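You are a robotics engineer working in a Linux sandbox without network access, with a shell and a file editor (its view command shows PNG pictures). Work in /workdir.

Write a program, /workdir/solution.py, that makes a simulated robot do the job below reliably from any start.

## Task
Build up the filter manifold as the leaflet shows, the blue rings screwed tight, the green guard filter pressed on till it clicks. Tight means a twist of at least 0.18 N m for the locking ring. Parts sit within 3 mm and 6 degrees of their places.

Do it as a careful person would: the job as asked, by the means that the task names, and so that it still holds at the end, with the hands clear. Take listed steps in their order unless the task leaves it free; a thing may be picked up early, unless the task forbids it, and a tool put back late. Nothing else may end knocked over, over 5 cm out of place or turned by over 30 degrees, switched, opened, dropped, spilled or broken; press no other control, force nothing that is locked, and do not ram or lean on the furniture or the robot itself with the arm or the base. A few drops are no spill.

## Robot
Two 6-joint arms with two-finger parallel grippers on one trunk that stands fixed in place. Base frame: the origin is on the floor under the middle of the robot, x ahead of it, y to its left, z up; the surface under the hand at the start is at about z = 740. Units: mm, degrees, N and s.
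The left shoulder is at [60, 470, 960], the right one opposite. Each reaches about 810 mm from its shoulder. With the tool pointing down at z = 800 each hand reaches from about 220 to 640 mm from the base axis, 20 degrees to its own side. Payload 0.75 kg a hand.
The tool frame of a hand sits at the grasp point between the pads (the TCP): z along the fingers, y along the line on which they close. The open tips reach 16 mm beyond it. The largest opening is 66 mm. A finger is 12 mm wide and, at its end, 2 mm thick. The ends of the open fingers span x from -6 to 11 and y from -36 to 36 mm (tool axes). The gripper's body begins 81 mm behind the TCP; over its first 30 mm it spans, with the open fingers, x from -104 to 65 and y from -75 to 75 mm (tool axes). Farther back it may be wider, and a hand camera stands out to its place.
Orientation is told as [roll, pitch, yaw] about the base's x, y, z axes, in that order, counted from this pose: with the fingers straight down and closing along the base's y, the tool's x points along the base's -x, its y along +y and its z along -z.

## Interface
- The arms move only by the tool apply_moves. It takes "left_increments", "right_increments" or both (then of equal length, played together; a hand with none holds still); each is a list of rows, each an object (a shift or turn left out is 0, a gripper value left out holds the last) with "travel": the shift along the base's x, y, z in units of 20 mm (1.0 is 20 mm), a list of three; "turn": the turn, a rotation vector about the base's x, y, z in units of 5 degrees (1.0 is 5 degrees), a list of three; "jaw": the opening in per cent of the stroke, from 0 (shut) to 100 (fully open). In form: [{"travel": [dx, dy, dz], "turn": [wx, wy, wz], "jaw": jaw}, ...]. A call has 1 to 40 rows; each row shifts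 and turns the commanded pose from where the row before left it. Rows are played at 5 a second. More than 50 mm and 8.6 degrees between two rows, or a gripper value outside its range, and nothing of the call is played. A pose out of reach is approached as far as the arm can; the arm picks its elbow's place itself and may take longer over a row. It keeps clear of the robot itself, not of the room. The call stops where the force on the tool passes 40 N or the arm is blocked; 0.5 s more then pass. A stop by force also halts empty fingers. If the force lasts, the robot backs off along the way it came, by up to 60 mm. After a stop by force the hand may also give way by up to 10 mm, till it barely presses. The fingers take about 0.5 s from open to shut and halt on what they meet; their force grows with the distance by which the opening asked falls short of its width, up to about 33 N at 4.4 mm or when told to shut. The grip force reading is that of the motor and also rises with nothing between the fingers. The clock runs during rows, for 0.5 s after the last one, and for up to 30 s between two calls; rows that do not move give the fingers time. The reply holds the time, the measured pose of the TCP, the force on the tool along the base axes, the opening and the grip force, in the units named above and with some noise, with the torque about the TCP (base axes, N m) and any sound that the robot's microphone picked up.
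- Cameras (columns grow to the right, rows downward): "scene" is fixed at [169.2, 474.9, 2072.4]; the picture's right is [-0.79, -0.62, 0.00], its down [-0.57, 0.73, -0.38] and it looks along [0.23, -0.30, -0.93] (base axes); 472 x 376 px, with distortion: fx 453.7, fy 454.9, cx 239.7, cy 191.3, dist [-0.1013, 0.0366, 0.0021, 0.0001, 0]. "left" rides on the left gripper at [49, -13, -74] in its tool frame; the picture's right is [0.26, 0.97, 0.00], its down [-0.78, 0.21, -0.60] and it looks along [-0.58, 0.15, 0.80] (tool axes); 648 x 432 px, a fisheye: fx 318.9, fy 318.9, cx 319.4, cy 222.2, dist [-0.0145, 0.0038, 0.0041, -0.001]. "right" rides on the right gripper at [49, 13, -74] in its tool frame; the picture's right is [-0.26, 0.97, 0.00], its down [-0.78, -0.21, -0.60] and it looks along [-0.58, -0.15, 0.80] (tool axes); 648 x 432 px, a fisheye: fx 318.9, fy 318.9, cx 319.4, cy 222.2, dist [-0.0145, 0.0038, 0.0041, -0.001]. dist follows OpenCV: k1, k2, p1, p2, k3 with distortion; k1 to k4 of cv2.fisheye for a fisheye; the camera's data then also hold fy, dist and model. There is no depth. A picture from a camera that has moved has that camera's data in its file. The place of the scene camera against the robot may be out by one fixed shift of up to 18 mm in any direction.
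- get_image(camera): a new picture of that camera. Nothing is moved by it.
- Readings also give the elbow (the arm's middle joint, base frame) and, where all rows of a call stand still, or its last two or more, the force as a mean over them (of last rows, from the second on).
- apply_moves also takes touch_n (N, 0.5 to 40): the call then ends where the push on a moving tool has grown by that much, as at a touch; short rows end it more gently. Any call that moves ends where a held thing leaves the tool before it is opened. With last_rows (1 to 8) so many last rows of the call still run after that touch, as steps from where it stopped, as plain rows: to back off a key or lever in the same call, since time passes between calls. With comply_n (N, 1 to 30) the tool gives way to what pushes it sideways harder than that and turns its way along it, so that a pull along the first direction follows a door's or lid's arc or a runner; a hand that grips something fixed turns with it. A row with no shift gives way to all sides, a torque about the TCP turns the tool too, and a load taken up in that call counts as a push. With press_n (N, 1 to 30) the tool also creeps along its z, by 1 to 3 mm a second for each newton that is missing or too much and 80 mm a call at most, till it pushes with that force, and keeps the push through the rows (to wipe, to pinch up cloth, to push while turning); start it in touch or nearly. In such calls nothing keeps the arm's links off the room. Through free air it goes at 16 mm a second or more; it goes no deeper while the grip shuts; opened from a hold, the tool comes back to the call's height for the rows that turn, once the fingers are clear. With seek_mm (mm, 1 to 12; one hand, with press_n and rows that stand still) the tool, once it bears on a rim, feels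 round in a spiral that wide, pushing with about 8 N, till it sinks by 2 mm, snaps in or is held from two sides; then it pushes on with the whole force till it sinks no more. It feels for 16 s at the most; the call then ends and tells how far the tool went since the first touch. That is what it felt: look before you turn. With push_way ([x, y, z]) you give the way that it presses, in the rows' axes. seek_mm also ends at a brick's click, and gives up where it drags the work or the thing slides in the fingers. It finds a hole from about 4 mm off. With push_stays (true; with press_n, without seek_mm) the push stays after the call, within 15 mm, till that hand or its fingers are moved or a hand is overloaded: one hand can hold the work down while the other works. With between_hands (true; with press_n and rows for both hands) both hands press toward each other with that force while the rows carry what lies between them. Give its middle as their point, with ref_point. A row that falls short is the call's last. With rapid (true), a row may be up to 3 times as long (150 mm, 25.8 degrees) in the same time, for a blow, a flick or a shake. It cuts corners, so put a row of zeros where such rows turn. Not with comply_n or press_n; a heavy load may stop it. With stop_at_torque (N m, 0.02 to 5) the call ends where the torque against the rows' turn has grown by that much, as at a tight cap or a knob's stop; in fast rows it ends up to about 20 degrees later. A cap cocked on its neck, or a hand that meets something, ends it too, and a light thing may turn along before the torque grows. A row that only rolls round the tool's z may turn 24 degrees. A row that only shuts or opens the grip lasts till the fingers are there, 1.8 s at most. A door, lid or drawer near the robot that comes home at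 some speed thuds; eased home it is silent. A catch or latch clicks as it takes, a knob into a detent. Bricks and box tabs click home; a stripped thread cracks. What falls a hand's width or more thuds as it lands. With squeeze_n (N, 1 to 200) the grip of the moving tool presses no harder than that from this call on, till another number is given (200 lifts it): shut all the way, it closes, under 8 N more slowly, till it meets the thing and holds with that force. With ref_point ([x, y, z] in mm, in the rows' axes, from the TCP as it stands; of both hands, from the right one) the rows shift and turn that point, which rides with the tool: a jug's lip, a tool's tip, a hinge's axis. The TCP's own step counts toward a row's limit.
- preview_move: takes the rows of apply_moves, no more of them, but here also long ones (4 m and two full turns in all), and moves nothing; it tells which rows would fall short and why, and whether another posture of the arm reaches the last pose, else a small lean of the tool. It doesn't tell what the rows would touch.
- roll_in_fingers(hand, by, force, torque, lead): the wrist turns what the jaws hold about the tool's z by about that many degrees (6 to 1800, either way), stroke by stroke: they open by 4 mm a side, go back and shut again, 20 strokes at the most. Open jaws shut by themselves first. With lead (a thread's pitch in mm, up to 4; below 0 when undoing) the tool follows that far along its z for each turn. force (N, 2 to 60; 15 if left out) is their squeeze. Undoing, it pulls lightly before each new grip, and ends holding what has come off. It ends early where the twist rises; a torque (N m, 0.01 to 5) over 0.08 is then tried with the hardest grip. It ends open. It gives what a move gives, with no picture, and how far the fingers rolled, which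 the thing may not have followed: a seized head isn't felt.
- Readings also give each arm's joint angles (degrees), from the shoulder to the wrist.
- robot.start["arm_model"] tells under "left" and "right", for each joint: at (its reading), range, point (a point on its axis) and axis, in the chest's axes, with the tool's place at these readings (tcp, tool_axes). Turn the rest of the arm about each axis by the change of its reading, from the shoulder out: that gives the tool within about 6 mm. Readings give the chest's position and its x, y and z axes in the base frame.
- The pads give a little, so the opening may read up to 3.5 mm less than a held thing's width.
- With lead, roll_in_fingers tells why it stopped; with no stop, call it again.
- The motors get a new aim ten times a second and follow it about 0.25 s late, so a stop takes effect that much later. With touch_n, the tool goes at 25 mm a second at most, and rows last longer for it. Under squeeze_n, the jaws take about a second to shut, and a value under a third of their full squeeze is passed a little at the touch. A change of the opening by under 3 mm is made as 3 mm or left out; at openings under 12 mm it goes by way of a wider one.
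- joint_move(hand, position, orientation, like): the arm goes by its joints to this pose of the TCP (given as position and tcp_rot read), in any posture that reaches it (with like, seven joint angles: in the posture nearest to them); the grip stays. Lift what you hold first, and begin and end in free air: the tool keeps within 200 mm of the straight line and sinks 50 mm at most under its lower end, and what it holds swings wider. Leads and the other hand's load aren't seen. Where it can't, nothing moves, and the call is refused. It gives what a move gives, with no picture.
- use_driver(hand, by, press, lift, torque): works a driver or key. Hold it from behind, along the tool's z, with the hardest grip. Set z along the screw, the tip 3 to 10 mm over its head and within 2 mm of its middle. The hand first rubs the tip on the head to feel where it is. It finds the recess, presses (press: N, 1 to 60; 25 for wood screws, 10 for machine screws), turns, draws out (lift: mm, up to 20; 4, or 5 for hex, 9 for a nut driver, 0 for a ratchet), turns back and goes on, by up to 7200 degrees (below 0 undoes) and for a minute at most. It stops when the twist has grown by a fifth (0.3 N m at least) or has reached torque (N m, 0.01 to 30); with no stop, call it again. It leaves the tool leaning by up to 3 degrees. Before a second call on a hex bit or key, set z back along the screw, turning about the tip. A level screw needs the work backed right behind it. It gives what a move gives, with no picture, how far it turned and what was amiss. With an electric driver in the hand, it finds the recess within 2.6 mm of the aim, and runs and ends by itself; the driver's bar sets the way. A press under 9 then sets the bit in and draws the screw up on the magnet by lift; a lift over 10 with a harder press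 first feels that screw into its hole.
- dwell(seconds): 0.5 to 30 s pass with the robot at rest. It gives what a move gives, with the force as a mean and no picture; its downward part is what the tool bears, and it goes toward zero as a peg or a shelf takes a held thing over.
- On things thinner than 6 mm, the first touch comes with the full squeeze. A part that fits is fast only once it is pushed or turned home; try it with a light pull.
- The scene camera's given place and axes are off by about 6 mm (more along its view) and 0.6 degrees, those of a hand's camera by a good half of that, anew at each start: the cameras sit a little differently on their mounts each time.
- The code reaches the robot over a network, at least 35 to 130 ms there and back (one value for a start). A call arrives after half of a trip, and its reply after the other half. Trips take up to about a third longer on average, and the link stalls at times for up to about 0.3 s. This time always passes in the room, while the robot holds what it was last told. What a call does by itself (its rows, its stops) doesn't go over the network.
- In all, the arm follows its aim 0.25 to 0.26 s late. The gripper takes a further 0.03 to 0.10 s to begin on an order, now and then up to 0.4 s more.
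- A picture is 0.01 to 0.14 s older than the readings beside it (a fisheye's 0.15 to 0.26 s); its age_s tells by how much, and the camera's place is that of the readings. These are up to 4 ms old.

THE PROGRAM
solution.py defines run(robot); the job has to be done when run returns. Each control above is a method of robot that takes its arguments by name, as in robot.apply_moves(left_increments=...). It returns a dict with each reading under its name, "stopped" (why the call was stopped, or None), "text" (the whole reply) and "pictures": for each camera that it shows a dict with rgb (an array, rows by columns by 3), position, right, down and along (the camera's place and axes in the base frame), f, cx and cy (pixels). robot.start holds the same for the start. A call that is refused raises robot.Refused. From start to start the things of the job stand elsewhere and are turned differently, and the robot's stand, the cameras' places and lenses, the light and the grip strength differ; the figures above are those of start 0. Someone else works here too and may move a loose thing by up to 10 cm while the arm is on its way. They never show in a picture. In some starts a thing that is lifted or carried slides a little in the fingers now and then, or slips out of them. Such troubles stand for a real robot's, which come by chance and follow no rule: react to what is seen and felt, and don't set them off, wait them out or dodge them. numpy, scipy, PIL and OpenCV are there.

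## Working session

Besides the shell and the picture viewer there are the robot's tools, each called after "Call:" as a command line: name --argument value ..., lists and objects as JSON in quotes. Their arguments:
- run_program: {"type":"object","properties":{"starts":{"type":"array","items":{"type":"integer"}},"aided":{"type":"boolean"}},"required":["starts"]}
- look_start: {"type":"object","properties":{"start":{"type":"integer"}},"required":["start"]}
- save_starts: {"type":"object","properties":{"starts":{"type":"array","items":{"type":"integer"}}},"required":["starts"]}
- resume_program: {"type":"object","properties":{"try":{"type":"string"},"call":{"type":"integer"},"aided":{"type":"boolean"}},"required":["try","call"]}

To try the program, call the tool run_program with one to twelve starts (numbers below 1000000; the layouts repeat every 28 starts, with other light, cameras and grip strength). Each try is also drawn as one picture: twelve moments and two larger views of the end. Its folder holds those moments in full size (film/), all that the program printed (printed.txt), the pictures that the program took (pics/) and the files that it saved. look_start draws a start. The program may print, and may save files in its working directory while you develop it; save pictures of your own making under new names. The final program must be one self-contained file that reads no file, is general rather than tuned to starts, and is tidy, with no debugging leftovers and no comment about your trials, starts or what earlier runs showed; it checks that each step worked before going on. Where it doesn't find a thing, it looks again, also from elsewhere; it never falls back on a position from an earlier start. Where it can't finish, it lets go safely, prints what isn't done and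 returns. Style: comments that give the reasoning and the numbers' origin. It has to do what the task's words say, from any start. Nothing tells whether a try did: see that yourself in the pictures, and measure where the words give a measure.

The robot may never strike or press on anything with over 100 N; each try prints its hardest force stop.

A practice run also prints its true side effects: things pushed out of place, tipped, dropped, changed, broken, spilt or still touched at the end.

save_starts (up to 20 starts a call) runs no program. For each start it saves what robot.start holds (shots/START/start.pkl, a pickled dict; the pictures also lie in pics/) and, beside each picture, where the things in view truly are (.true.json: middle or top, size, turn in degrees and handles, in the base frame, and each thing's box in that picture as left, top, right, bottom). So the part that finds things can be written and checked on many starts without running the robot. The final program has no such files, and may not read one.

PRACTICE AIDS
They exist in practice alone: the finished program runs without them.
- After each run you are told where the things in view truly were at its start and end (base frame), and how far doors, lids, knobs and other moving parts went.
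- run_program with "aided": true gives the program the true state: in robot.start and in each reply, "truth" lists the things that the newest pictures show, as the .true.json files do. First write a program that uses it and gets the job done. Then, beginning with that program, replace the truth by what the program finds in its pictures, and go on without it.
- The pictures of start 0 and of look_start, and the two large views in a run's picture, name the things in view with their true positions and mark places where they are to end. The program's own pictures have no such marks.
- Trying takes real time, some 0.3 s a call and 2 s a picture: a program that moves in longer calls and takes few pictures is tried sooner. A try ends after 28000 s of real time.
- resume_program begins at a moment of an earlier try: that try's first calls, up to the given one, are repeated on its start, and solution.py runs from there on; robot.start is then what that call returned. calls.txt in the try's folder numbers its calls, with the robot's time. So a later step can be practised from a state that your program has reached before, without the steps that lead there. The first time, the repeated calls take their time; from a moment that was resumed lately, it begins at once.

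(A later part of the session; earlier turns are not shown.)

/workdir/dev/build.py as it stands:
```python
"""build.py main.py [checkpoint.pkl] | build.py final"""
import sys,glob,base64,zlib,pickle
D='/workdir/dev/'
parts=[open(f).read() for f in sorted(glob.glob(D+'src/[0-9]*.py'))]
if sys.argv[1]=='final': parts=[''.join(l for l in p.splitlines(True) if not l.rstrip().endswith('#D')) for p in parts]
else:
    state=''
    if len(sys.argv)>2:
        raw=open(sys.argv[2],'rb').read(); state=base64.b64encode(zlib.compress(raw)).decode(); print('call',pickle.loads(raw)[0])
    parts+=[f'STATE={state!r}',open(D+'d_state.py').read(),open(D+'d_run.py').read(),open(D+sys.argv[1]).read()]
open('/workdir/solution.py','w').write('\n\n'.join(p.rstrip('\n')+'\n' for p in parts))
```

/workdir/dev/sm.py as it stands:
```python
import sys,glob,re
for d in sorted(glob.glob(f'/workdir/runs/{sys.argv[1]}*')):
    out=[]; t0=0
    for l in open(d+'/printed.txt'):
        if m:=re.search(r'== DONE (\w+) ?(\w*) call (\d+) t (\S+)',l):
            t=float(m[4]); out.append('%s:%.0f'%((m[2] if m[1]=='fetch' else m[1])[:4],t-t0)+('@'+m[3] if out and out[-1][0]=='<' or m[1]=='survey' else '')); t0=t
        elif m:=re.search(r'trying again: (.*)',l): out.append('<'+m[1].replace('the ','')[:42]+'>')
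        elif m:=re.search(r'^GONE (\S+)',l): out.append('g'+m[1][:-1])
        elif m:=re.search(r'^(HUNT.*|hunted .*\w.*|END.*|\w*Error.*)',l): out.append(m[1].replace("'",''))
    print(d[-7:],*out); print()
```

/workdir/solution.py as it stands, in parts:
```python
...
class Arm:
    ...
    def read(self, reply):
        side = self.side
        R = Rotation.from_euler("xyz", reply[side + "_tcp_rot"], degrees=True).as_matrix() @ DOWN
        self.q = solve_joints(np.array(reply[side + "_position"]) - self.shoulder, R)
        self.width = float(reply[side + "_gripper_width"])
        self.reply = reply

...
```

```bash
cd /workdir/dev; cat src/70_hand.py src/80_ring.py src/90_job.py t_job.py d_run.py
```

```text
# ----------------------------------------------------------------------------- small moves

def carried(arm):
    """The part in the fingers, in the room's frame."""
    p, R = arm.tool()
    return Thing(arm.load.kind, p + R @ arm.load.foot, R @ arm.load.axis)


def hold(arm, thing):
    """Note where this part sits in the fingers."""
    p, R = arm.tool()
    arm.load.foot, arm.load.axis = (thing.foot - p) @ R, thing.axis @ R


def grip(arm, jaw, squeeze=200):
    arm.call([{"jaw": float(np.clip(jaw / 0.66, 0, 100))}], squeeze_n=squeeze)


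def let_go(arm, jaw):
    """Take the push off first, or the freed arm would spring on."""
    arm.aim(arm.q, 8)
    thing, arm.load = arm.load and carried(arm), None
    grip(arm, jaw)
    return thing


def glide(arm, p, R, step=6.0, **options):
    """Go straight to this tool pose, `step` mm a row."""
    p0, R0 = arm.tool()
    shares = np.linspace(0, 1, int(np.linalg.norm(p - p0) / 30) + 2)[1:, None]
    way = arm.joints(p0 + shares * (p - p0), spin(shares * spin_between(R0, R)) @ R0, slack=8 * DEG)
    arm.follow([(q, step) for q in way], **options)


def shift(arm, way, step=10.0, **options):
    """Go straight by this way, or by as much of it as is within reach."""
    p, R = arm.tool()
    ends = p + np.multiply.outer((1, 0.85, 0.7, 0.5), way)
    glide(arm, ends[np.isfinite(arm.joints(ends, np.array([R] * 4), slack=8 * DEG)).all(1).argmax()], R, step, **options)


def back_off(arm, jaw=None):
    shift(arm, -HOVER * arm.tool()[1][:, 2], jaw=jaw)


def steer(arm, point, goal, within, dip=1.5):
    """Bring a point down onto the goal in short steps, lining it up on the way.

    The joints stick and slip, so each step lands about a millimetre off; the last bit is only
    taken once a step has landed well. It may end `dip` mm too low, or on top of something."""
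    for _ in range(14):
        off = goal - arm.at(point)
        say(arm, off, point)  #D
        lined_up, touching = np.linalg.norm(off[:2]) < within, arm.bearing() > 4
        if lined_up and (-1.5 < off[2] < dip or touching):
            return
        rise = 0.75 * off[2] if lined_up else 0.7 * (off[2] + 1.5)
        arm.nudge(point, np.r_[0.9 * off[:2], max(rise, 1) if touching else rise])


def sink(arm, point, goal, force, stride=5.0, guided=False):
    """Go down till the point is at the goal's height or is held up against this force; gives
    how far it stays above. A part that is guided by a hole is left to find its own way.

    A joint's friction stalls one step or two. After three it is blocked, whatever the force
    reads, and more steps would only wind the arm up to jump aside when it comes free."""
    stalls = 0
    for _ in range(20):
        off = goal - arm.at(point)
        say(arm, off, point)  #D
        if off[2] > -0.7:
            break
        step = np.clip(-off[2], 2, stride)
        arm.nudge(point, np.r_[off[:2] * (0.3 if guided else 0.8), -step], force * (stalls > 0))
        stalls = 0 if goal[2] - arm.at(point)[2] - off[2] > 0.3 * step else stalls + 1
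        if stalls > 2 or stalls == 2 and arm.bearing() > force / 2:
            break
    return arm.at(point)[2] - goal[2]


def press(arm, point, goal, force):
    """Push straight down at the goal: each joint is told to go as much further as it will yield."""
    R = arm.tool()[1]
    q, deeper = arm.joints(goal - R @ point - np.outer((0, 2), UP), R, slack=1)
    lead = 0.75 * friction(q) * np.clip((deeper - q) / (0.15 * DEG), -1, 1)
    arm.aim(q + lead + arm.yielding(q, point, force), 4)
    say(arm, goal - arm.at(point), point)  #D
# ----------------------------------------------------------------------------- the locking ring

# The head turns freely in its bung, so a ring can be run down on the manifold but not tightened
# there, and both hands don't reach every port. So the filter is lifted out by its ring, the
# other hand holds its head against the twist, and it is set back.
THREAD = 4.2  # mm that the ring goes down, in two turns (measured in pictures)
TWIST = 0.38  # N m as read; friction adds up to 0.1, so this is well over the 0.18 asked for

# Where the hands meet when the left one has the ring (the right one mirrors it): the ring's
# middle, and the heading and tilt of the filter, which stays upright enough to keep its frit.
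MEETING, MEETING_HEADING, MEETING_TILT = (400, 120, 1100), 60 * DEG, 42 * DEG
HOLDER_HEIGHT, HOLDER_SLANT = 47.0, 103 * DEG  # on the head's plain barrel, from a little below


def orbit(arm, thing, R, turns):
    """Joints that pinch the thing with the tool's axes R turned about it by each of these angles."""
    R = spin(np.multiply.outer(turns, thing.axis)) @ R
    return arm.joints(grasp_place(thing, R), R, slack=8 * DEG)


def plan_strokes(bench, thing):
    """The arm, its tool's axes at the start and the angle of the longest easy stroke round a ring.

    A little slant is better than none: it keeps all the joints sliding, so that none is stuck astray."""
    offers = []
    for arm in bench.arms:
        for slant, costs in zip(SLANTS, grasp_costs(arm, thing, bench.obstacles(thing), 60)):
            if abs(slant) < GRIPS[thing.kind].slant:
                cost, first, steps = best_stroke(costs)
                offers.append((cost + (slant / (30 * DEG)) ** 2 + 3 * (abs(slant) < DEG), arm,
                               grasp_axes(thing.axis, slant, TURNS[first]), steps * TURNS[1]))
    cost, *stroke = min(offers, key=lambda offer: offer[0])
    note('STROKES', stroke[0].side, 'slant %.0f' % (angle(stroke[1][:, 2], -UP) / DEG), stroke[2] / DEG, cost)  #D
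    if not np.isfinite(cost):
        raise Trouble("no hand can turn this ring")
    return stroke


def stroke(arm, ring, way):
    """Close the fingers on the ring, turn it through these joints and let go."""
    steer(arm, PINCH, ring.at(GRIPS["ring"].height), 1.5, dip=2.5)
    grip(arm, 0)
    note(' stroke', rel(arm, arm.at(PINCH) - ring.at(10)), arm.width, end='')  #D
    if arm.width < GRIPS["ring"].width - 3:
        let_go(arm, 66)
        raise Trouble("the fingers missed the ring")
    # Pressed down with 10 N, the head sticks in its bung more than the ring does on the head.
    arm.follow([(q, 14) for q in way[1:]], rest=False, force=10)
    note('', rel(arm, arm.at(PINCH) - ring.at(10)), rel(arm, np.array(arm.reply[arm.side + '_contact_force'])))  #D
    let_go(arm, 66)


def thread_taken(bench, stack, view):
    """How far the ring has gone down, measured against the funnel that it is centred on."""
    funnel, ring = stack[-2:]
    locate(ring, [view], bench.things(ring), LEANS[:1], NEAR - UP * 3, spread=(2.5, 2.5, 3), tilt=0.04)
    funnel.foot, funnel.axis = ring.foot + UP * (THREAD / 2 - SEATS["ring"].rise), UP
    locate(funnel, [view], bench.things(funnel), LEANS[:1], box((-1, 0, 1), (-1, 0, 1), np.arange(-4.5, 5, 1.5)),
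           spread=(1, 1, 2), tilt=0.04)
    note('GONE', SEATS["ring"].rise - (ring.foot - funnel.foot) @ funnel.axis, ring.score, funnel.score, ring.foot, funnel.foot); shot(bench, view, stack, 'run_down')  #D
    if min(ring.score, funnel.score) < 0.38:
        bench.doubt(ring)
        raise Trouble("the ring has not stayed on its funnel")
    return SEATS["ring"].rise - (ring.foot - funnel.foot) @ funnel.axis


def run_down(bench, stack):
    """Screw the ring down on the manifold till the picture shows it well on the thread."""
    ring = stack[-1]
    bench.scene = ring.middle
    arm, R, sweep = plan_strokes(bench, ring)
    turns = np.linspace(0, -sweep, int(sweep / (14 * DEG)) + 1)
    for total in (720, 360):
        reach_for(bench, arm, ring, R)
        upright, lowest = Thing.around("ring", ring.middle), seat_on(stack[:-1], "ring").foot[2] - THREAD
        for count in range(int(np.ceil(total * DEG / sweep - 0.01))):
            way = orbit(arm, upright, R, turns)
            if count:
                arm.follow([(q, 18) for q in way[-2::-1]])
            stroke(arm, upright, way)
            upright.foot[2] = max(upright.foot[2] - THREAD * sweep / (720 * DEG), lowest)
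        back_off(arm)
        if thread_taken(bench, stack, bench.look(arm)) > 0.6 * THREAD:
            stack[2:] = [Thing("unit", stack[-2].foot - UP * SHAPES["head"].top)]
            bench.units += 1
            return
    raise Trouble("the ring did not take on its thread")


def holder_pose(filter_):
    R = grasp_axes(filter_.axis, HOLDER_SLANT, 0.0)
    return grasp_place(filter_, R, HOLDER_HEIGHT), R


def present(bench, arm):
    """Hold the filter out to the other hand; gives the angle through which this one can turn there."""
    axis = about(2, arm.sign * MEETING_HEADING) @ about(1, MEETING_TILT) @ UP
    goal = Thing("unit", np.multiply(MEETING, (1, arm.sign, 1)) - axis * 66, axis)
    p, R = carry_poses(arm, goal)
    gaps = hand_room(p, R, 66, bench.obstacles() + hand_blocks(*holder_pose(goal)))
    costs = np.where(gaps > -2, np.nan_to_num(strain(arm.joints(p, R)), nan=np.inf) + 24 / (np.abs(gaps + 2) + 1) ** 1.3,
                     np.inf)
    cost, first, steps = best_stroke(costs)
    note('MEET', TURNS[first] / DEG, steps, cost, gaps[first], gaps[first - steps])  #D
    if not np.isfinite(cost):
        raise Trouble("the hands can't meet with the ring held so")
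    bench.travel(arm, arm.joints(p[first], R[first]))
    inspect(bench, arm)
    return min(steps, 5) * TURNS[1]


def take_head(bench, holder, filter_):
    """Close the free hand on the head of the filter that the other one holds out."""
    p, R = holder_pose(filter_)
    way = route(holder, holder.joints(p - HOVER * R[:, 2], R, slack=8 * DEG), 66, bench.obstacles() + [filter_])
    holder.follow([(q, 40) for q in way], 66)
    for back, reach in ((20, 9), (0, 3)):
        view = bench.look(holder)
        was = filter_.copy()  #D
        line = np.linspace(-reach, reach, 9)
        found = locate(filter_, [view], (), LEANS[:1], box(line, line, line), spread=[reach / 2] * 3, tilt=0.03)
        note('holder sees', filter_.foot - was.foot, found); shot(bench, view, [filter_], 'holder')  #D
        if found < 0.4:
            raise Trouble("the filter does not hang whole from its ring")
        p, R = holder_pose(filter_)
        glide(holder, p - back * R[:, 2], R, step=7)
    for _ in range(3):
        if np.abs((holder.tool()[0] - p) @ R).max() > 1.8:
            glide(holder, p, R, step=5)
    grip(holder, 0)
    note('holder shut', (holder.tool()[0] - p) @ R, holder.width)  #D
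    if abs(holder.width - GRIPS["head"].width) > 3.5:
        raise Trouble("the second hand did not get the head")


def twist(arm, holder, sweep):
    """Turn the ring against the held head, stroke by stroke, till both wrists feel the twist."""
    filter_, (p, R) = carried(arm), arm.tool()
    turns = spin(np.multiply.outer(np.arange(0, -sweep - 1e-6, -5 * DEG), filter_.axis))
    way = arm.joints(filter_.foot + turns @ (p - filter_.foot), turns @ R, slack=8 * DEG)
    way = way[np.isfinite(way).all(1)]
    for _ in range(int(720 * DEG / sweep)):
        at_rest = np.array(arm.reply[holder.side + "_ft_torque"])
        for q in way[1:]:
            arm.follow([(q, 10)], rest=False)
            felt = arm.reply[arm.side + "_ft_torque"] @ filter_.axis
            held = (at_rest - arm.reply[holder.side + "_ft_torque"]) @ filter_.axis
            print('[%.2f %.2f]' % (felt, held), end='')  #D
            if felt > TWIST and held > 0.6 * TWIST:
                return
        load = arm.load
        let_go(arm, 66)
        arm.follow([(q, 14) for q in way[-2::-3]] + [(way[0], 14)])
        grip(arm, 0)
        note('regrip', arm.width)  #D
        if arm.width > GRIPS["unit"].width - 3:
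            arm.load = load
        else:
            raise Trouble("the fingers missed the ring")
    raise Trouble("the ring does not come tight")


def check_lift(bench, arm, stack, view):
    """See that the ring has brought the funnel up with it, and so the head."""
    parts = list(stack)
    for kind in UNIT[:3]:
        parts.append(seat_on(parts, kind))
    filter_ = carried(arm)
    ring = Thing("ring", filter_.at(GRIPS["unit"].height - GRIPS["ring"].height), filter_.axis)
    stayed, came = (fit(funnel, [view], [ring], spread=(2, 2, 2), tilt=0.03) for funnel in
                    (parts[-1].copy(), Thing("funnel", filter_.at(SHAPES["head"].top), filter_.axis)))
    note('LIFT', stayed, came)  #D
    if stayed > max(0.5, came + 0.1):
        stack[:], arm.load = parts, ring.copy()
        hold(arm, ring)
        bench.units -= 1
        raise Trouble("the ring came up alone")


def tighten(bench, stack):
    filter_ = stack[2]
    bench.scene = filter_.middle
    arm, R, _ = plan_strokes(bench, filter_)
    holder = bench.arms[arm is bench.arms[0]]
    bench.loose.append(stack.pop())
    check_lift(bench, arm, stack, pick(bench, arm, filter_, R))
    shift(arm, UP * 15)
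    sweep = present(bench, arm)
    try:
        take_head(bench, holder, carried(arm))
        twist(arm, holder, sweep)
        filter_.tight = True
        arm.aim(arm.q, 8)
    finally:
        let_go(holder, 66)
        back_off(holder)
        holder.follow([(posture(holder, *REST), 40)])
    inspect(bench, arm)
    deliver(bench, arm, stack)
# ----------------------------------------------------------------------------- the job

def next_step(bench):
    """(function, further arguments) of what is to be done next, by the leaflet's order."""
    for arm in bench.arms:
        if arm.load:
            return carry_on, arm
    if bench.unchecked:
        return check_stack, bench.unchecked[0]
    if set(bench.missing()) - set(bench.lost):
        return (Bench.hunt,)
    for thing in sorted(bench.loose, key=lambda thing: -thing.middle[2]):
        if bench.under(thing):
            return take_off, thing
    if bench.wanting("unit") and any(thing.kind == "unit" for thing in bench.loose):
        return fetch, "unit"
    for stack in bench.stacks:
        if stack[-1].kind == "ring":
            return run_down, stack
        if stack[-1].kind == "unit" and not stack[-1].tight:
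            return tighten, stack
    for step, kind in enumerate(STEPS):
        if bench.wanting(kind) and any(thing.kind == kind for thing in bench.loose):
            for thing in bench.loose:
                if thing.kind in STEPS[max(2, step + 1):] and thing.weigh_at <= step:
                    return make_way, thing, step
            return fetch, kind
    return None


def get_clear(bench):
    """After a trouble, take the hand out from among things: straight up if laden, else backward."""
    arm = bench.working
    for _ in range(5 if arm else 0):
        p, R = arm.tool()
        if hand_room(p, R, arm.width, bench.obstacles(), arm.load and arm.load.skin) > 12 and p[2] > TABLE + 60:
            break
        shift(arm, 25 * (UP if arm.load else -R[:, 2]), 6)


def built(bench):
    """How far the work has got, counted in parts and tightened rings."""
    return sum(4 + thing.tight if thing.kind == "unit" else 1 for stack in bench.stacks for thing in stack[1:])


def work(bench):
    """Take step after step. It gives up after 14 troubles or 60 steps that bring the work no further."""
    best, troubles, steps, checked = 0, 0, 0, False
    while troubles < 14 and steps < 60:
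        step = next_step(bench)
        if step is None:
            if checked:
                return
            bench.unchecked, bench.lost, checked = list(bench.stacks), [], True
            continue
        checked &= step[0] in (check_stack, Bench.hunt)
        try:
            step[0](bench, *step[1:])
            progress(bench, step)  #D
        except Trouble as trouble:
            print("trying again:", trouble)
            troubles += 1
            if bench.missing() and bench.scene is not None:  # what is gone may have hit a stack
                bench.unchecked = [stack for stack in bench.stacks if len(stack) > 1 and stack[0].kind == "cup"
                                   and np.linalg.norm((stack[0].foot - bench.scene)[:2]) < 130]
            with contextlib.suppress(Trouble):
                get_clear(bench)
        steps += 1
        if built(bench) > best:
            best, troubles, steps = built(bench), 0, 0


def look_round(bench):
    """The survey, made anew if it fails."""
    for _ in range(2):
        try:
            return bench.survey()
        except Trouble as trouble:
            print("trying again:", trouble)
            bench.stacks, bench.loose, bench.solids = [], [], []
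            for arm in bench.arms:
                arm.error[:] = 0
    return bench.survey()


def stand_clear(bench):
    """Leave what a hand still holds on a free spot of the bench, and take the hands away."""
    for arm in bench.arms:
        for spot in free_spots(bench, arm.load.size, bench.obstacles()) if arm.load else ():
            with contextlib.suppress(Trouble):
                if arm.load:
                    get_clear(bench)
                    thing = carried(arm)
                    put_down(bench, arm, Thing(thing.kind, spot + UP * (thing.foot[2] - thing.skin[:, 2].min()),
                                               thing.axis))
        if arm.load:  # no spot could be reached: it is lowered till something bears it
            with contextlib.suppress(Trouble):
                shift(arm, UP * (TABLE - carried(arm).skin[:, 2].min()), 5, touch_n=12)
            let_go(arm, 66)
    for _ in range(3):
        with contextlib.suppress(Trouble):
            get_clear(bench)
            bench.rest()


def undone(bench):
    """What is left of the leaflet, in words."""
    fitted = collections.Counter(kind for stack in bench.stacks for thing in stack[1:]
                                 for kind in (UNIT if thing.kind == "unit" else [thing.kind]))
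    slack = COUNTS["ring"] - sum(thing.tight for stack in bench.stacks for thing in stack)
    return (["%d %s(s) not fitted" % (count - fitted[kind], kind) for kind, count in COUNTS.items()
             if fitted[kind] < count] + ["%d ring(s) not tight" % slack] * (slack > 0))


def run(robot):
    bench = Bench(robot)
    for part in (look_round, work, stand_clear):
        try:
            if bench.stacks or part is look_round:
                part(bench)
        except Exception as error:  # whatever it is, the hands still have to let go and stand clear
            print("%s broke off: %r" % (part.__name__, error))
    print("not done: " + ", ".join(undone(bench)) if undone(bench) else "the manifold is built up")
def run(robot):
    B=begin(robot); B.robot.B=B
    if not STATE:
        look_round(B); progress(B,(Bench.survey,''))
        for t in B.loose:
            if t.axis[2]<.99 or t.score<.6: note(' odd',t.kind,t.middle,t.axis*10,t.score)
    try: work(B); stand_clear(B)
    finally: pickle.dump(B.robot.log,open('calls.pkl','wb'))
    print(' '*2100); print('END',undone(B),B.robot.t)
import sys
np.set_printoptions(precision=1,suppress=True,linewidth=200)
class Proxy:
    def __init__(s,robot,n=0): s.r=robot; s.n=n; s.start=robot.start; s.Refused=robot.Refused; s.t=0; s.log=[]; s.B=None
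    def __getattr__(s,k):
        f=getattr(s.r,k)
        def g(**kw):
            if k=='get_image' and s.B is not None and s.B.origin is not None: pickle.dump((s.n+1,kw['camera'],sys._getframe(2).f_code.co_name,dump(s.B)),open('looks.pkl','ab'))
            rep=f(**kw); s.n+=1; s.t=rep.get('time',s.t); s.log.append((s.n,k,kw,{a:b for a,b in rep.items() if a not in('pictures','text')})); return rep
        return g
def checkpoint(B,name):
    B.arms[0].read(B.robot.dwell(seconds=0.5)); pickle.dump((B.robot.n,dump(B)),open(f'ck_{name}.pkl','wb')); print('CHECK',name,B.robot.n,'t',B.robot.t,'cpu %.0f'%time.process_time())
def begin(robot):
    if STATE:
        n,D=pickle.loads(zlib.decompress(base64.b64decode(STATE))); return restore(Bench(Proxy(robot,n)),D)
    return Bench(Proxy(robot))
def draw(v,things=(),others=(),s=2):
    im=cv2.resize(v.rgb[...,::-1],None,fx=s,fy=s,interpolation=cv2.INTER_CUBIC)
    for t in things:
        m=v.match(t,list(things)+list(others),2)
        if m:
            for u in v.project(m[0]): cv2.circle(im,tuple(np.round(((u+.5)*s-.5)*16).astype(int)),12,(0,255,255) if t.kind not in('lid','frit','funnel') else (255,0,255),-1,shift=4)
    return im[::-1,::-1].copy()
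def shot(B,v,things,name):
    cv2.imwrite(f'v{B.robot.n:04d}_{name}.jpg',draw(v,things,B.things()))
def tell(arm,tag=''):
    r=arm.reply; s=arm.side; txt=r['text']; i=txt.find('time:')
    print('  ',tag,'p',arm.tool()[0],'F',np.array(r[s+'_contact_force']),'T',r[s+'_ft_torque'],'w',arm.width,r[s+'_gripper_force'],r['stopped'],{k:v for k,v in r.items() if not k.startswith(('left','right','chest','text','time','pictures','stopped','truth'))},txt[:i].replace('\n',' ')[:400])
def rel(arm,d):
    s=arm.sideways(); return np.array([d@np.cross(s,UP),d@s,d[2]])
def say(arm,off,point): print('(%.1f %.1f %.1f|%.0f)'%(*rel(arm,-off),arm.bearing()),end='')
def note(*a,end='\n'):
    f=lambda x:'%.2f'%x if isinstance(x,(float,np.floating)) else '['+' '.join(map(f,x))+']' if isinstance(x,list) else str(x)
    print(*map(f,a),end=end)
def progress(B,step):
    if B.robot.n==B.robot.__dict__.get('last'): return
    B.robot.last=B.robot.n
    pickle.dump(B.robot.log,open('calls.pkl','wb'))
    pickle.dump((B.robot.n,dump(B)),open(f'ck_{B.robot.n}.pkl','wb')); print('== DONE',step[0].__name__,*[a for a in step[1:] if isinstance(a,str)],'call',B.robot.n,'t',B.robot.t,'cpu %.0f'%time.process_time(),flush=True)
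```

```bash
cd /workdir/dev; python3 build.py t_job.py; python3 -c "import ast;ast.parse(open('/workdir/solution.py').read())"; df -h /workdir | tail -1
```

```text
/dev/vda        252G  5.0G   77G   7% /
```

Call:
run_program --starts '[80,81,82,83,101,91]'

```text
start 80: the program ran to its end; ended at 1492 s after 1012 calls; force stops 0; side effects: none; picture: runs/048_start80/film.png
truly, at the start (base frame, mm): rubber bung middle [318.0, 277.0, 754.0], turned -67.0 degrees; filter head middle [501.0, 268.0, 773.0], turned -80.0 degrees; frit disc middle [314.0, 115.0, 757.0], turned -90.0 degrees; filter funnel middle [632.0, 29.0, 771.0], turned -16.0 degrees; funnel lid middle [472.0, -16.0, 752.0], turned -61.0 degrees; rubber bung middle [328.0, 197.0, 754.0], turned -66.0 degrees; filter head middle [404.0, 100.0, 773.0], turned 40.0 degrees; frit disc middle [314.0, 45.0, 757.0], turned -90.0 degrees; filter funnel middle [418.0, -338.0, 771.0], turned -28.0 degrees; funnel lid middle [626.0, -164.0, 752.0], turned -121.0 degrees; rubber bung middle [586.0, 396.0, 754.0], turned 2.0 degrees; frit disc middle [314.0, -25.0, 757.0], turned -90.0 degrees; filter funnel middle [543.0, -360.0, 771.0], turned -8.0 degrees; funnel lid middle [375.0, -193.0, 752.0], turned -58.0 degrees; locking ring middle [422.0, 513.0, 748.0], turned -161.0 degrees; locking ring middle [413.0, 271.0, 748.0], turned -96.0 degrees
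truly, at the end (base frame, mm): rubber bung middle [439.0, -56.0, 800.0], turned -7.0 degrees; filter head middle [439.0, 46.0, 817.0], turned -148.0 degrees; filter funnel middle [440.0, 145.0, 881.0], turned -144.0 degrees; funnel lid middle [438.0, -57.0, 916.0], turned -42.0 degrees; rubber bung middle [439.0, 45.0, 800.0], turned -75.0 degrees; filter head middle [438.0, -56.0, 817.0], turned -72.0 degrees; filter funnel middle [439.0, 46.0, 881.0], turned -121.0 degrees; funnel lid middle [439.0, 46.0, 916.0], turned -92.0 degrees; rubber bung middle [439.0, 145.0, 800.0], turned -90.0 degrees; filter head middle [440.0, 145.0, 817.0], turned -162.0 degrees; filter funnel middle [439.0, -56.0, 881.0], turned -62.0 degrees; funnel lid middle [440.0, 145.0, 916.0], turned -17.0 degrees; locking ring middle [438.0, -56.0, 850.0], turned -10.0 degrees; locking ring middle [440.0, 145.0, 850.0], turned -138.0 degrees; locking ring middle [439.0, 46.0, 850.0], turned -119.0 degrees; guard filter middle [439.0, -115.0, 811.0], turned 76.0 degrees
 -0.5] deg 0.0 0.68 21
PLACED unit [ 0.1 -0.6  0.4] deg 0.6 0.77 77 2
 sight unit [ 1.4 -0.5 -1. ] deg 0.5 0.70 224
PLACED lid [ 0.6 -0.3  0.1] deg 0.7 0.76 226 2
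== DONE check_stack call 1006 t 1473.5 cpu 77
 route [ 0.  0.  0. -0. -0. 40.] cost 40
 sight nipple [0.5 1.2 0.3] deg 0.0 0.40 9
PLACED guard [0.3 0.3 0. ] deg 0.3 0.70 246 2
== DONE check_stack call 1011 t 1486.8 cpu 78
                                                                                                                                                                                                                                                                                                                                                                                                                                                                                                                                                                                                                                                                                                                                                                                                                                                                                                                                                                                                                                                                                                                                                                                                                                                                                                                                                                                                                                                                                                                                                                                                                                                                                                                                                                                                                                                                                                                                                                                                                                                                                                                                                                                    
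END [] 1491.9

start 81: the program ran to its end; ended at 1626 s after 1034 calls; force stops 0; side effects: none; picture: runs/048_start81/film.png
truly, at the start (base frame, mm): rubber bung middle [287.0, 287.0, 754.0], turned -105.0 degrees; filter head middle [516.0, 98.0, 759.0], turned 92.0 degrees; frit disc middle [314.0, 115.0, 757.0], turned -90.0 degrees; filter funnel middle [553.0, -227.0, 771.0], turned -108.0 degrees; funnel lid middle [370.0, -413.0, 752.0], turned 35.0 degrees; rubber bung middle [636.0, 233.0, 754.0], turned -60.0 degrees; filter head middle [626.0, 456.0, 773.0], turned -132.0 degrees; frit disc middle [314.0, 45.0, 757.0], turned -90.0 degrees; filter funnel middle [600.0, -37.0, 771.0], turned -159.0 degrees; funnel lid middle [485.0, -387.0, 752.0], turned -18.0 degrees; rubber bung middle [380.0, 344.0, 754.0], turned -16.0 degrees; filter head middle [495.0, 233.0, 773.0], turned 158.0 degrees; frit disc middle [314.0, -16.0, 757.0], turned -93.0 degrees; filter funnel middle [387.0, -58.0, 771.0], turned 52.0 degrees; funnel lid middle [335.0, -227.0, 752.0], turned 68.0 degrees; locking ring middle [270.0, 389.0, 748.0], turned 132.0 degrees
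truly, at the end (base frame, mm): rubber bung middle [438.0, 46.0, 800.0], turned -150.0 degrees; filter head middle [439.0, 145.0, 817.0], turned -162.0 degrees; filter funnel middle [439.0, -56.0, 881.0], turned -152.0 degrees; funnel lid middle [440.0, 146.0, 916.0], turned 120.0 degrees; rubber bung middle [438.0, -56.0, 800.0], turned -90.0 degrees; filter head middle [438.0, 46.0, 817.0], turned 159.0 degrees; filter funnel middle [440.0, 145.0, 881.0], turned 61.0 degrees; funnel lid middle [439.0, -56.0, 916.0], turned 16.0 degrees; rubber bung middle [439.0, 145.0, 800.0], turned -40.0 degrees; filter head middle [438.0, -55.0, 817.0], turned 165.0 degrees; filter funnel middle [439.0, 46.0, 881.0], turned -5.0 degrees; funnel lid middle [439.0, 46.0, 916.0], turned -168.0 degrees; locking ring middle [438.0, 46.0, 850.0], turned 10.0 degrees; locking ring middle [438.0, -55.0, 850.0], turned 23.0 degrees; locking ring middle [439.0, 145.0, 850.0], turned -146.0 degrees; guard filter middle [439.0, -115.0, 811.0], turned 118.0 degrees
eg 4.7 0.66 29 2
 sight bung [-0.7  0.3 -0.2] deg 0.0 0.63 23
PLACED unit [ 0.5 -0.6 -0. ] deg 0.9 0.69 93 2
 sight unit [ 0.5 -0.4 -0.7] deg 0.4 0.67 231
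PLACED lid [ 0.8  0.  -0.2] deg 0.7 0.75 309 2
== DONE check_stack call 1028 t 1607.9 cpu 102
 sight nipple [-0.  0.  0.] deg 0.0 0.00 0
PLACED guard [0.8 0.7 0.4] deg 1.0 0.61 193 2
== DONE check_stack call 1033 t 1620.6 cpu 103
                                                                                                                                                                                                                                                                                                                                                                                                                                                                                                                                                                                                                                                                                                                                                                                                                                                                                                                                                                                                                                                                                                                                                                                                                                                                                                                                                                                                                                                                                                                                                                                                                                                                                                                                                                                                                                                                                                                                                                                                                                                                                                                                                                                    
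END [] 1626.0

start 82: the program ran to its end; ended at 1612 s after 1027 calls; force stops 0; side effects: none; picture: runs/048_start82/film.png
truly, at the start (base frame, mm): rubber bung middle [341.0, 307.0, 754.0], turned -170.0 degrees; filter head middle [527.0, 246.0, 773.0], turned 99.0 degrees; frit disc middle [314.0, 115.0, 757.0], turned -90.0 degrees; filter funnel middle [555.0, -9.0, 771.0], turned 1.0 degrees; funnel lid middle [346.0, -130.0, 752.0], turned -92.0 degrees; rubber bung middle [488.0, 77.0, 754.0], turned 148.0 degrees; filter head middle [400.0, 76.0, 773.0], turned -72.0 degrees; frit disc middle [314.0, 45.0, 757.0], turned -90.0 degrees; filter funnel middle [444.0, -195.0, 771.0], turned 179.0 degrees; funnel lid middle [445.0, -398.0, 752.0], turned 117.0 degrees; rubber bung middle [424.0, 296.0, 754.0], turned -142.0 degrees; filter head middle [592.0, 117.0, 779.0], turned 0.0 degrees; frit disc middle [314.0, -25.0, 757.0], turned -90.0 degrees; filter funnel middle [571.0, -208.0, 771.0], turned 98.0 degrees; funnel lid middle [323.0, -381.0, 752.0], turned -140.0 degrees; locking ring middle [403.0, 404.0, 748.0], turned 6.0 degrees
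truly, at the end (base frame, mm): rubber bung middle [438.0, 46.0, 800.0], turned 178.0 degrees; filter head middle [439.0, 146.0, 817.0], turned 30.0 degrees; filter funnel middle [439.0, 145.0, 881.0], turned -66.0 degrees; funnel lid middle [440.0, -56.0, 916.0], turned -122.0 degrees; rubber bung middle [440.0, -55.0, 800.0], turned 59.0 degrees; filter head middle [440.0, -55.0, 817.0], turned -166.0 degrees; filter funnel middle [440.0, -56.0, 881.0], turned 116.0 degrees; funnel lid middle [439.0, 46.0, 916.0], turned 78.0 degrees; rubber bung middle [439.0, 145.0, 800.0], turned -162.0 degrees; filter head middle [438.0, 46.0, 817.0], turned -35.0 degrees; filter funnel middle [439.0, 46.0, 881.0], turned 77.0 degrees; funnel lid middle [439.0, 146.0, 916.0], turned -65.0 degrees; locking ring middle [440.0, -55.0, 850.0], turned 54.0 degrees; locking ring middle [438.0, 46.0, 850.0], turned 24.0 degrees; locking ring middle [439.0, 146.0, 850.0], turned 120.0 degrees; guard filter middle [439.0, -115.0, 811.0], turned 102.0 degrees
 0.58 16 2
 sight bung [-0.9 -0.4 -0.7] deg 0.0 0.65 26
PLACED unit [-0.1  0.3  1.6] deg 0.4 0.69 216 2
 sight unit [-0.3  0.  -0.8] deg 1.0 0.69 226
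PLACED lid [ 0.3 -0.6  0.1] deg 1.8 0.73 275 2
== DONE check_stack call 1021 t 1593.0 cpu 78
 sight nipple [ 0.1 -0.5  1.3] deg 0.0 0.54 21
PLACED guard [-0.2 -0.4  0.4] deg 0.4 0.77 298 2
== DONE check_stack call 1026 t 1606.4 cpu 79
                                                                                                                                                                                                                                                                                                                                                                                                                                                                                                                                                                                                                                                                                                                                                                                                                                                                                                                                                                                                                                                                                                                                                                                                                                                                                                                                                                                                                                                                                                                                                                                                                                                                                                                                                                                                                                                                                                                                                                                                                                                                                                                                                                                    
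END [] 1612.0

start 83: the program ran to its end; ended at 739 s after 511 calls; force stops 0; side effects: none; picture: runs/048_start83/film.png
truly, at the start (base frame, mm): rubber bung middle [490.0, 320.0, 754.0], turned -158.0 degrees; filter head middle [606.0, 122.0, 773.0], turned 165.0 degrees; frit disc middle [414.0, 115.0, 757.0], turned -90.0 degrees; filter funnel middle [590.0, -9.0, 771.0], turned -31.0 degrees; funnel lid middle [391.0, -120.0, 752.0], turned 164.0 degrees; rubber bung middle [605.0, 197.0, 754.0], turned -14.0 degrees; filter head middle [597.0, 298.0, 773.0], turned -34.0 degrees; frit disc middle [414.0, 45.0, 757.0], turned -90.0 degrees; filter funnel middle [578.0, -256.0, 771.0], turned 178.0 degrees; funnel lid middle [424.0, -340.0, 752.0], turned -79.0 degrees; rubber bung middle [424.0, 203.0, 754.0], turned 133.0 degrees; filter head middle [624.0, 418.0, 773.0], turned -96.0 degrees; frit disc middle [414.0, -25.0, 757.0], turned -90.0 degrees; filter funnel middle [554.0, -334.0, 771.0], turned -1.0 degrees; funnel lid middle [533.0, -156.0, 752.0], turned -100.0 degrees; locking ring middle [731.0, 309.0, 748.0], turned 110.0 degrees
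truly, at the end (base frame, mm): rubber bung middle [539.0, 145.0, 800.0], turned -167.0 degrees; filter head middle [539.0, -55.0, 817.0], turned 173.0 degrees; frit disc middle [521.0, 43.0, 853.0], turned -75.0 degrees; filter funnel middle [611.0, -177.0, 771.0], turned -85.0 degrees; funnel lid middle [391.0, -120.0, 752.0], turned 164.0 degrees; rubber bung middle [539.0, -55.0, 800.0], turned -47.0 degrees; filter head middle [538.0, 44.0, 817.0], turned -69.0 degrees; frit disc middle [539.0, 145.0, 850.0], turned -69.0 degrees; filter funnel middle [578.0, -256.0, 771.0], turned 178.0 degrees; funnel lid middle [424.0, -340.0, 752.0], turned -79.0 degrees; rubber bung middle [539.0, 44.0, 800.0], turned 151.0 degrees; filter head middle [538.0, 145.0, 817.0], turned -123.0 degrees; frit disc middle [539.0, -55.0, 850.0], turned -105.0 degrees; filter funnel middle [554.0, -334.0, 771.0], turned -1.0 degrees; funnel lid middle [533.0, -156.0, 752.0], turned -100.0 degrees; locking ring middle [731.0, 309.0, 748.0], turned 110.0 degrees
to its place
trying again: no hand can take a frit to its place
trying again: no hand can take a frit to its place
trying again: no hand can take a frit to its place
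trying again: no hand can take a frit to its place
trying again: no hand can take a frit to its place
                                                                                                                                                                                                                                                                                                                                                                                                                                                                                                                                                                                                                                                                                                                                                                                                                                                                                                                                                                                                                                                                                                                                                                                                                                                                                                                                                                                                                                                                                                                                                                                                                                                                                                                                                                                                                                                                                                                                                                                                                                                                                                                                                                                    
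END ['1 frit(s) not fitted', '3 funnel(s) not fitted', '3 ring(s) not fitted', '3 lid(s) not fitted', '3 ring(s) not tight'] 738.6

start 101: the program ran to its end; ended at 1576 s after 1053 calls; force stops 0; side effects: none; picture: runs/048_start101/film.png
truly, at the start (base frame, mm): rubber bung middle [389.0, 438.0, 754.0], turned 131.0 degrees; filter head middle [450.0, 148.0, 773.0], turned 167.0 degrees; frit disc middle [264.0, 165.0, 757.0], turned -90.0 degrees; filter funnel middle [423.0, 29.0, 771.0], turned 29.0 degrees; funnel lid middle [494.0, -124.0, 752.0], turned -179.0 degrees; rubber bung middle [339.0, 171.0, 754.0], turned -10.0 degrees; filter head middle [420.0, 336.0, 773.0], turned 50.0 degrees; frit disc middle [264.0, 95.0, 757.0], turned -90.0 degrees; filter funnel middle [523.0, -12.0, 771.0], turned -4.0 degrees; funnel lid middle [417.0, -125.0, 752.0], turned 117.0 degrees; rubber bung middle [348.0, 30.0, 754.0], turned 0.0 degrees; filter head middle [542.0, 75.0, 773.0], turned 46.0 degrees; frit disc middle [264.0, 25.0, 757.0], turned -90.0 degrees; filter funnel middle [464.0, -310.0, 771.0], turned -33.0 degrees; funnel lid middle [267.0, -222.0, 752.0], turned -163.0 degrees; locking ring middle [390.0, 540.0, 748.0], turned -93.0 degrees
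truly, at the end (base frame, mm): rubber bung middle [388.0, 195.0, 800.0], turned 123.0 degrees; filter head middle [388.0, 96.0, 817.0], turned 121.0 degrees; filter funnel middle [389.0, 96.0, 881.0], turned 52.0 degrees; funnel lid middle [390.0, -4.0, 916.0], turned -159.0 degrees; rubber bung middle [388.0, 96.0, 800.0], turned -60.0 degrees; filter head middle [388.0, 195.0, 817.0], turned 3.0 degrees; filter funnel middle [389.0, 196.0, 881.0], turned -22.0 degrees; funnel lid middle [389.0, 95.0, 916.0], turned 41.0 degrees; rubber bung middle [390.0, -4.0, 800.0], turned 28.0 degrees; filter head middle [390.0, -4.0, 817.0], turned -42.0 degrees; filter funnel middle [390.0, -5.0, 881.0], turned -64.0 degrees; funnel lid middle [389.0, 196.0, 916.0], turned -83.0 degrees; locking ring middle [388.0, 96.0, 850.0], turned -120.0 degrees; locking ring middle [388.0, 195.0, 850.0], turned -129.0 degrees; locking ring middle [390.0, -4.0, 850.0], turned 26.0 degrees; guard filter middle [389.0, -65.0, 811.0], turned -140.0 degrees
 0.1] deg 0.0 0.70 25
PLACED unit [-0.2 -0.1  1. ] deg 0.3 0.73 223 2
 sight unit [-0.2 -0.2 -0.4] deg 0.4 0.71 239
PLACED lid [ 0.9 -0.4 -0.6] deg 1.1 0.73 258 2
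== DONE check_stack call 1047 t 1556.9 cpu 85
 route [ 0.  0.  0.  0.  0. 40.] cost 40
 sight nipple [0. 0. 0.] deg 0.0 0.00 0
PLACED guard [ 0.1  0.  -0.2] deg 0.7 0.64 242 2
== DONE check_stack call 1052 t 1570.1 cpu 86
                                                                                                                                                                                                                                                                                                                                                                                                                                                                                                                                                                                                                                                                                                                                                                                                                                                                                                                                                                                                                                                                                                                                                                                                                                                                                                                                                                                                                                                                                                                                                                                                                                                                                                                                                                                                                                                                                                                                                                                                                                                                                                                                                                                    
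END [] 1576.1

start 91: the program ran to its end; ended at 1649 s after 1062 calls; force stops 0; side effects: none; picture: runs/048_start91/film.png
truly, at the start (base frame, mm): rubber bung middle [390.0, 257.0, 754.0], turned -138.0 degrees; filter head middle [528.0, 309.0, 765.0], turned 124.0 degrees; frit disc middle [364.0, 165.0, 757.0], turned -90.0 degrees; filter funnel middle [447.0, 75.0, 771.0], turned -68.0 degrees; funnel lid middle [457.0, -319.0, 752.0], turned -32.0 degrees; rubber bung middle [656.0, 388.0, 754.0], turned 60.0 degrees; filter head middle [673.0, 41.0, 773.0], turned 79.0 degrees; frit disc middle [364.0, 95.0, 757.0], turned -90.0 degrees; filter funnel middle [385.0, -103.0, 771.0], turned 62.0 degrees; funnel lid middle [531.0, 124.0, 752.0], turned 33.0 degrees; rubber bung middle [395.0, 386.0, 754.0], turned 30.0 degrees; filter head middle [433.0, 305.0, 765.0], turned 174.0 degrees; frit disc middle [364.0, 25.0, 757.0], turned -90.0 degrees; filter funnel middle [564.0, -99.0, 771.0], turned -27.0 degrees; funnel lid middle [707.0, -187.0, 752.0], turned 140.0 degrees; locking ring middle [599.0, 508.0, 748.0], turned 27.0 degrees
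truly, at the end (base frame, mm): rubber bung middle [488.0, -6.0, 800.0], turned 150.0 degrees; filter head middle [488.0, 96.0, 817.0], turned 106.0 degrees; filter funnel middle [489.0, 96.0, 881.0], turned -142.0 degrees; funnel lid middle [487.0, -6.0, 916.0], turned -92.0 degrees; rubber bung middle [489.0, 95.0, 800.0], turned 51.0 degrees; filter head middle [489.0, 195.0, 817.0], turned -60.0 degrees; filter funnel middle [489.0, 195.0, 881.0], turned 61.0 degrees; funnel lid middle [489.0, 196.0, 916.0], turned -7.0 degrees; rubber bung middle [488.0, 195.0, 800.0], turned 4.0 degrees; filter head middle [488.0, -5.0, 817.0], turned -144.0 degrees; filter funnel middle [488.0, -6.0, 881.0], turned -116.0 degrees; funnel lid middle [488.0, 95.0, 916.0], turned 173.0 degrees; locking ring middle [488.0, 96.0, 850.0], turned -7.0 degrees; locking ring middle [489.0, 195.0, 850.0], turned 47.0 degrees; locking ring middle [488.0, -5.0, 850.0], turned -126.0 degrees; guard filter middle [489.0, -65.0, 811.0], turned 163.0 degrees
.73 38 2
 sight bung [-0.4  0.  -0.1] deg 0.0 0.64 26
PLACED unit [ 0.1 -0.1  1.2] deg 0.3 0.68 227 2
 sight unit [-0.  -0.2 -0.2] deg 0.4 0.67 237
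PLACED lid [ 0.4  0.7 -0.3] deg 1.0 0.70 294 2
== DONE check_stack call 1056 t 1630.7 cpu 114
 sight nipple [-0.1 -0.3  0.6] deg 0.0 0.46 22
PLACED guard [-0.7 -0.5  0.2] deg 0.2 0.74 276 2
== DONE check_stack call 1061 t 1643.5 cpu 114
                                                                                                                                                                                                                                                                                                                                                                                                                                                                                                                                                                                                                                                                                                                                                                                                                                                                                                                                                                                                                                                                                                                                                                                                                                                                                                                                                                                                                                                                                                                                                                                                                                                                                                                                                                                                                                                                                                                                                                                                                                                                                                                                                                                    
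END [] 1648.7
```

```bash
cd /workdir/dev; python3 sm.py 048 | cut -c1-400; grep -n "frit" ../runs/048_start83/printed.txt | cut -c1-260 | head -50
```

```text
tart101 surv:94@51 make:44 guar:40 bung:52 bung:45 bung:56 head:35 head:38 head:35 frit:28 frit:30 frit:38 funn:30 funn:35 funn:41 ring:35 g4.3 run_:100 tigh:80 ring:43 g4.0 run_:124 tigh:75 <fingers did not get ring right> HUNT [ring] hunt:30 ring:39 g4.5 run_:135 tigh:66 lid:33 <lid did not go home> <lid did not go home> carr:66@990 lid:29 lid:39 chec:6 chec:8 chec:7 chec:13 END [] 1576.1

start80 surv:92@51 make:48 guar:34 bung:47 bung:47 bung:50 head:35 head:31 head:33 frit:27 frit:41 frit:31 funn:34 funn:41 funn:40 ring:35 g3.3 run_:97 tigh:71 ring:41 g3.8 run_:134 tigh:74 ring:45 g4.1 run_:115 tigh:79 lid:31 lid:34 lid:28 lid:35 chec:6 chec:8 chec:7 chec:13 END [] 1491.9

start81 surv:91@51 guar:65 bung:45 bung:49 bung:64 <fingers did not get head right> chec:20@237 HUNT [head] hunt:14 head:32 head:35 head:44 head:37 frit:30 frit:37 frit:34 funn:34 funn:38 funn:48 funn:40 ring:35 g4.4 run_:104 tigh:74 ring:38 g4.2 run_:133 tigh:63 ring:44 g3.8 run_:120 tigh:73 lid:34 lid:40 lid:30 lid:41 chec:7 chec:8 chec:7 chec:13 END [] 1626.0

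start82 surv:96@51 guar:49 bung:54 bung:51 bung:51 head:35 head:34 head:33 frit:38 <frit does not sit right> <frit did not slide in> take:96@378 frit:34 funn:40 funn:29 funn:48 ring:38 g4.1 run_:115 tigh:80 ring:40 g4.2 run_:144 tigh:68 ring:44 g4.2 run_:133 tigh:71 lid:36 lid:38 lid:30 lid:49 chec:7 chec:8 chec:7 chec:13 END [] 1612.0

start83 surv:93@51 make:40 make:43 guar:51 bung:55 bung:56 bung:36 bung:55 <head did not go home> carr:58@347 head:41 head:38 <frit does not sit right> take:56@453 frit:34 <frit slipped out of fingers> chec:34@496 chec:8 chec:7 HUNT [frit] hunt:13 <no hand can take a frit to its place> <no hand can take a frit to its place> <no hand can take a frit to its place> <no hand can take a frit to its pla

start91 surv:92@51 make:47 guar:51 bung:51 bung:46 bung:44 head:44 head:34 head:38 <head is not where it was> HUNT [head] hunt:30 head:50 head:39 frit:30 frit:29 frit:36 funn:36 funn:38 funn:34 ring:40 g4.4 run_:99 tigh:77 ring:40 g3.6 run_:137 tigh:69 ring:53 g4.4 run_:146 tigh:71 lid:34 lid:37 lid:32 chec:5 chec:8 chec:14 chec:13 END [] 1648.7

24:WAY frit [416.3 -26.9 757. ] 0.59 0.59
25:WAY frit [416.5  43.2 757. ] 0.57 0.57
27:WAY frit [416.9 113.4 757. ] 0.54 0.56
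123:PLAN frit left [416.5  43.2 757. ] slant 15 cost 5.5 [542.  143.4 739.1]
132:PLACED frit [ 0.5 -2.7  2.1] deg 8.0 0.71 84 1
134:PLACED frit [ 0.4 -2.4  1.7] deg 7.7 0.67 169 2
137:PLACED frit [ 0.5 -2.5  1.7] deg 7.2 0.67 265 3
138:trying again: the frit does not sit right
140:PLACED frit [ 0.1 -0.1 -0.8] deg 2.1 0.86 61 1
142:PLAN frit right [416.3 -26.9 757. ] slant 22 cost 6.6 [540.2 -58.7 741.9]
150:PLACED frit [-0.9 -0.   0.5] deg 1.6 0.79 65 1
151:== DONE fetch frit call 477 t 655.2 cpu 53
152:PLAN frit left [416.9 113.4 757. ] slant 30 cost 8.0 [540.8  43.8 740.3]
159:(0.8 -1.5 10.1|-9)trying again: the frit slipped out of the fingers
167:PLACED frit [-0.2  0.1 -0.1] deg 1.6 0.79 105 2
175:PLACED frit [-1.   0.5  0.9] deg 1.2 0.00 140 2
183:PLACED frit [-0.1 -0.  -0.5] deg 1.7 0.82 121 2
185:HUNT [frit]
189:trying again: no hand can take a frit to its place
190:trying again: no hand can take a frit to its place
191:trying again: no hand can take a frit to its place
192:trying again: no hand can take a frit to its place
193:trying again: no hand can take a frit to its place
194:trying again: no hand can take a frit to its place
195:trying again: no hand can take a frit to its place
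196:trying again: no hand can take a frit to its place
197:trying again: no hand can take a frit to its place
198:trying again: no hand can take a frit to its place
199:trying again: no hand can take a frit to its place
200:trying again: no hand can take a frit to its place
201:trying again: no hand can take a frit to its place
203:END ['1 frit(s) not fitted', '3 funnel(s) not fitted', '3 ring(s) not fitted', '3 lid(s) not fitted', '3 ring(s) not tight'] 738.6
```

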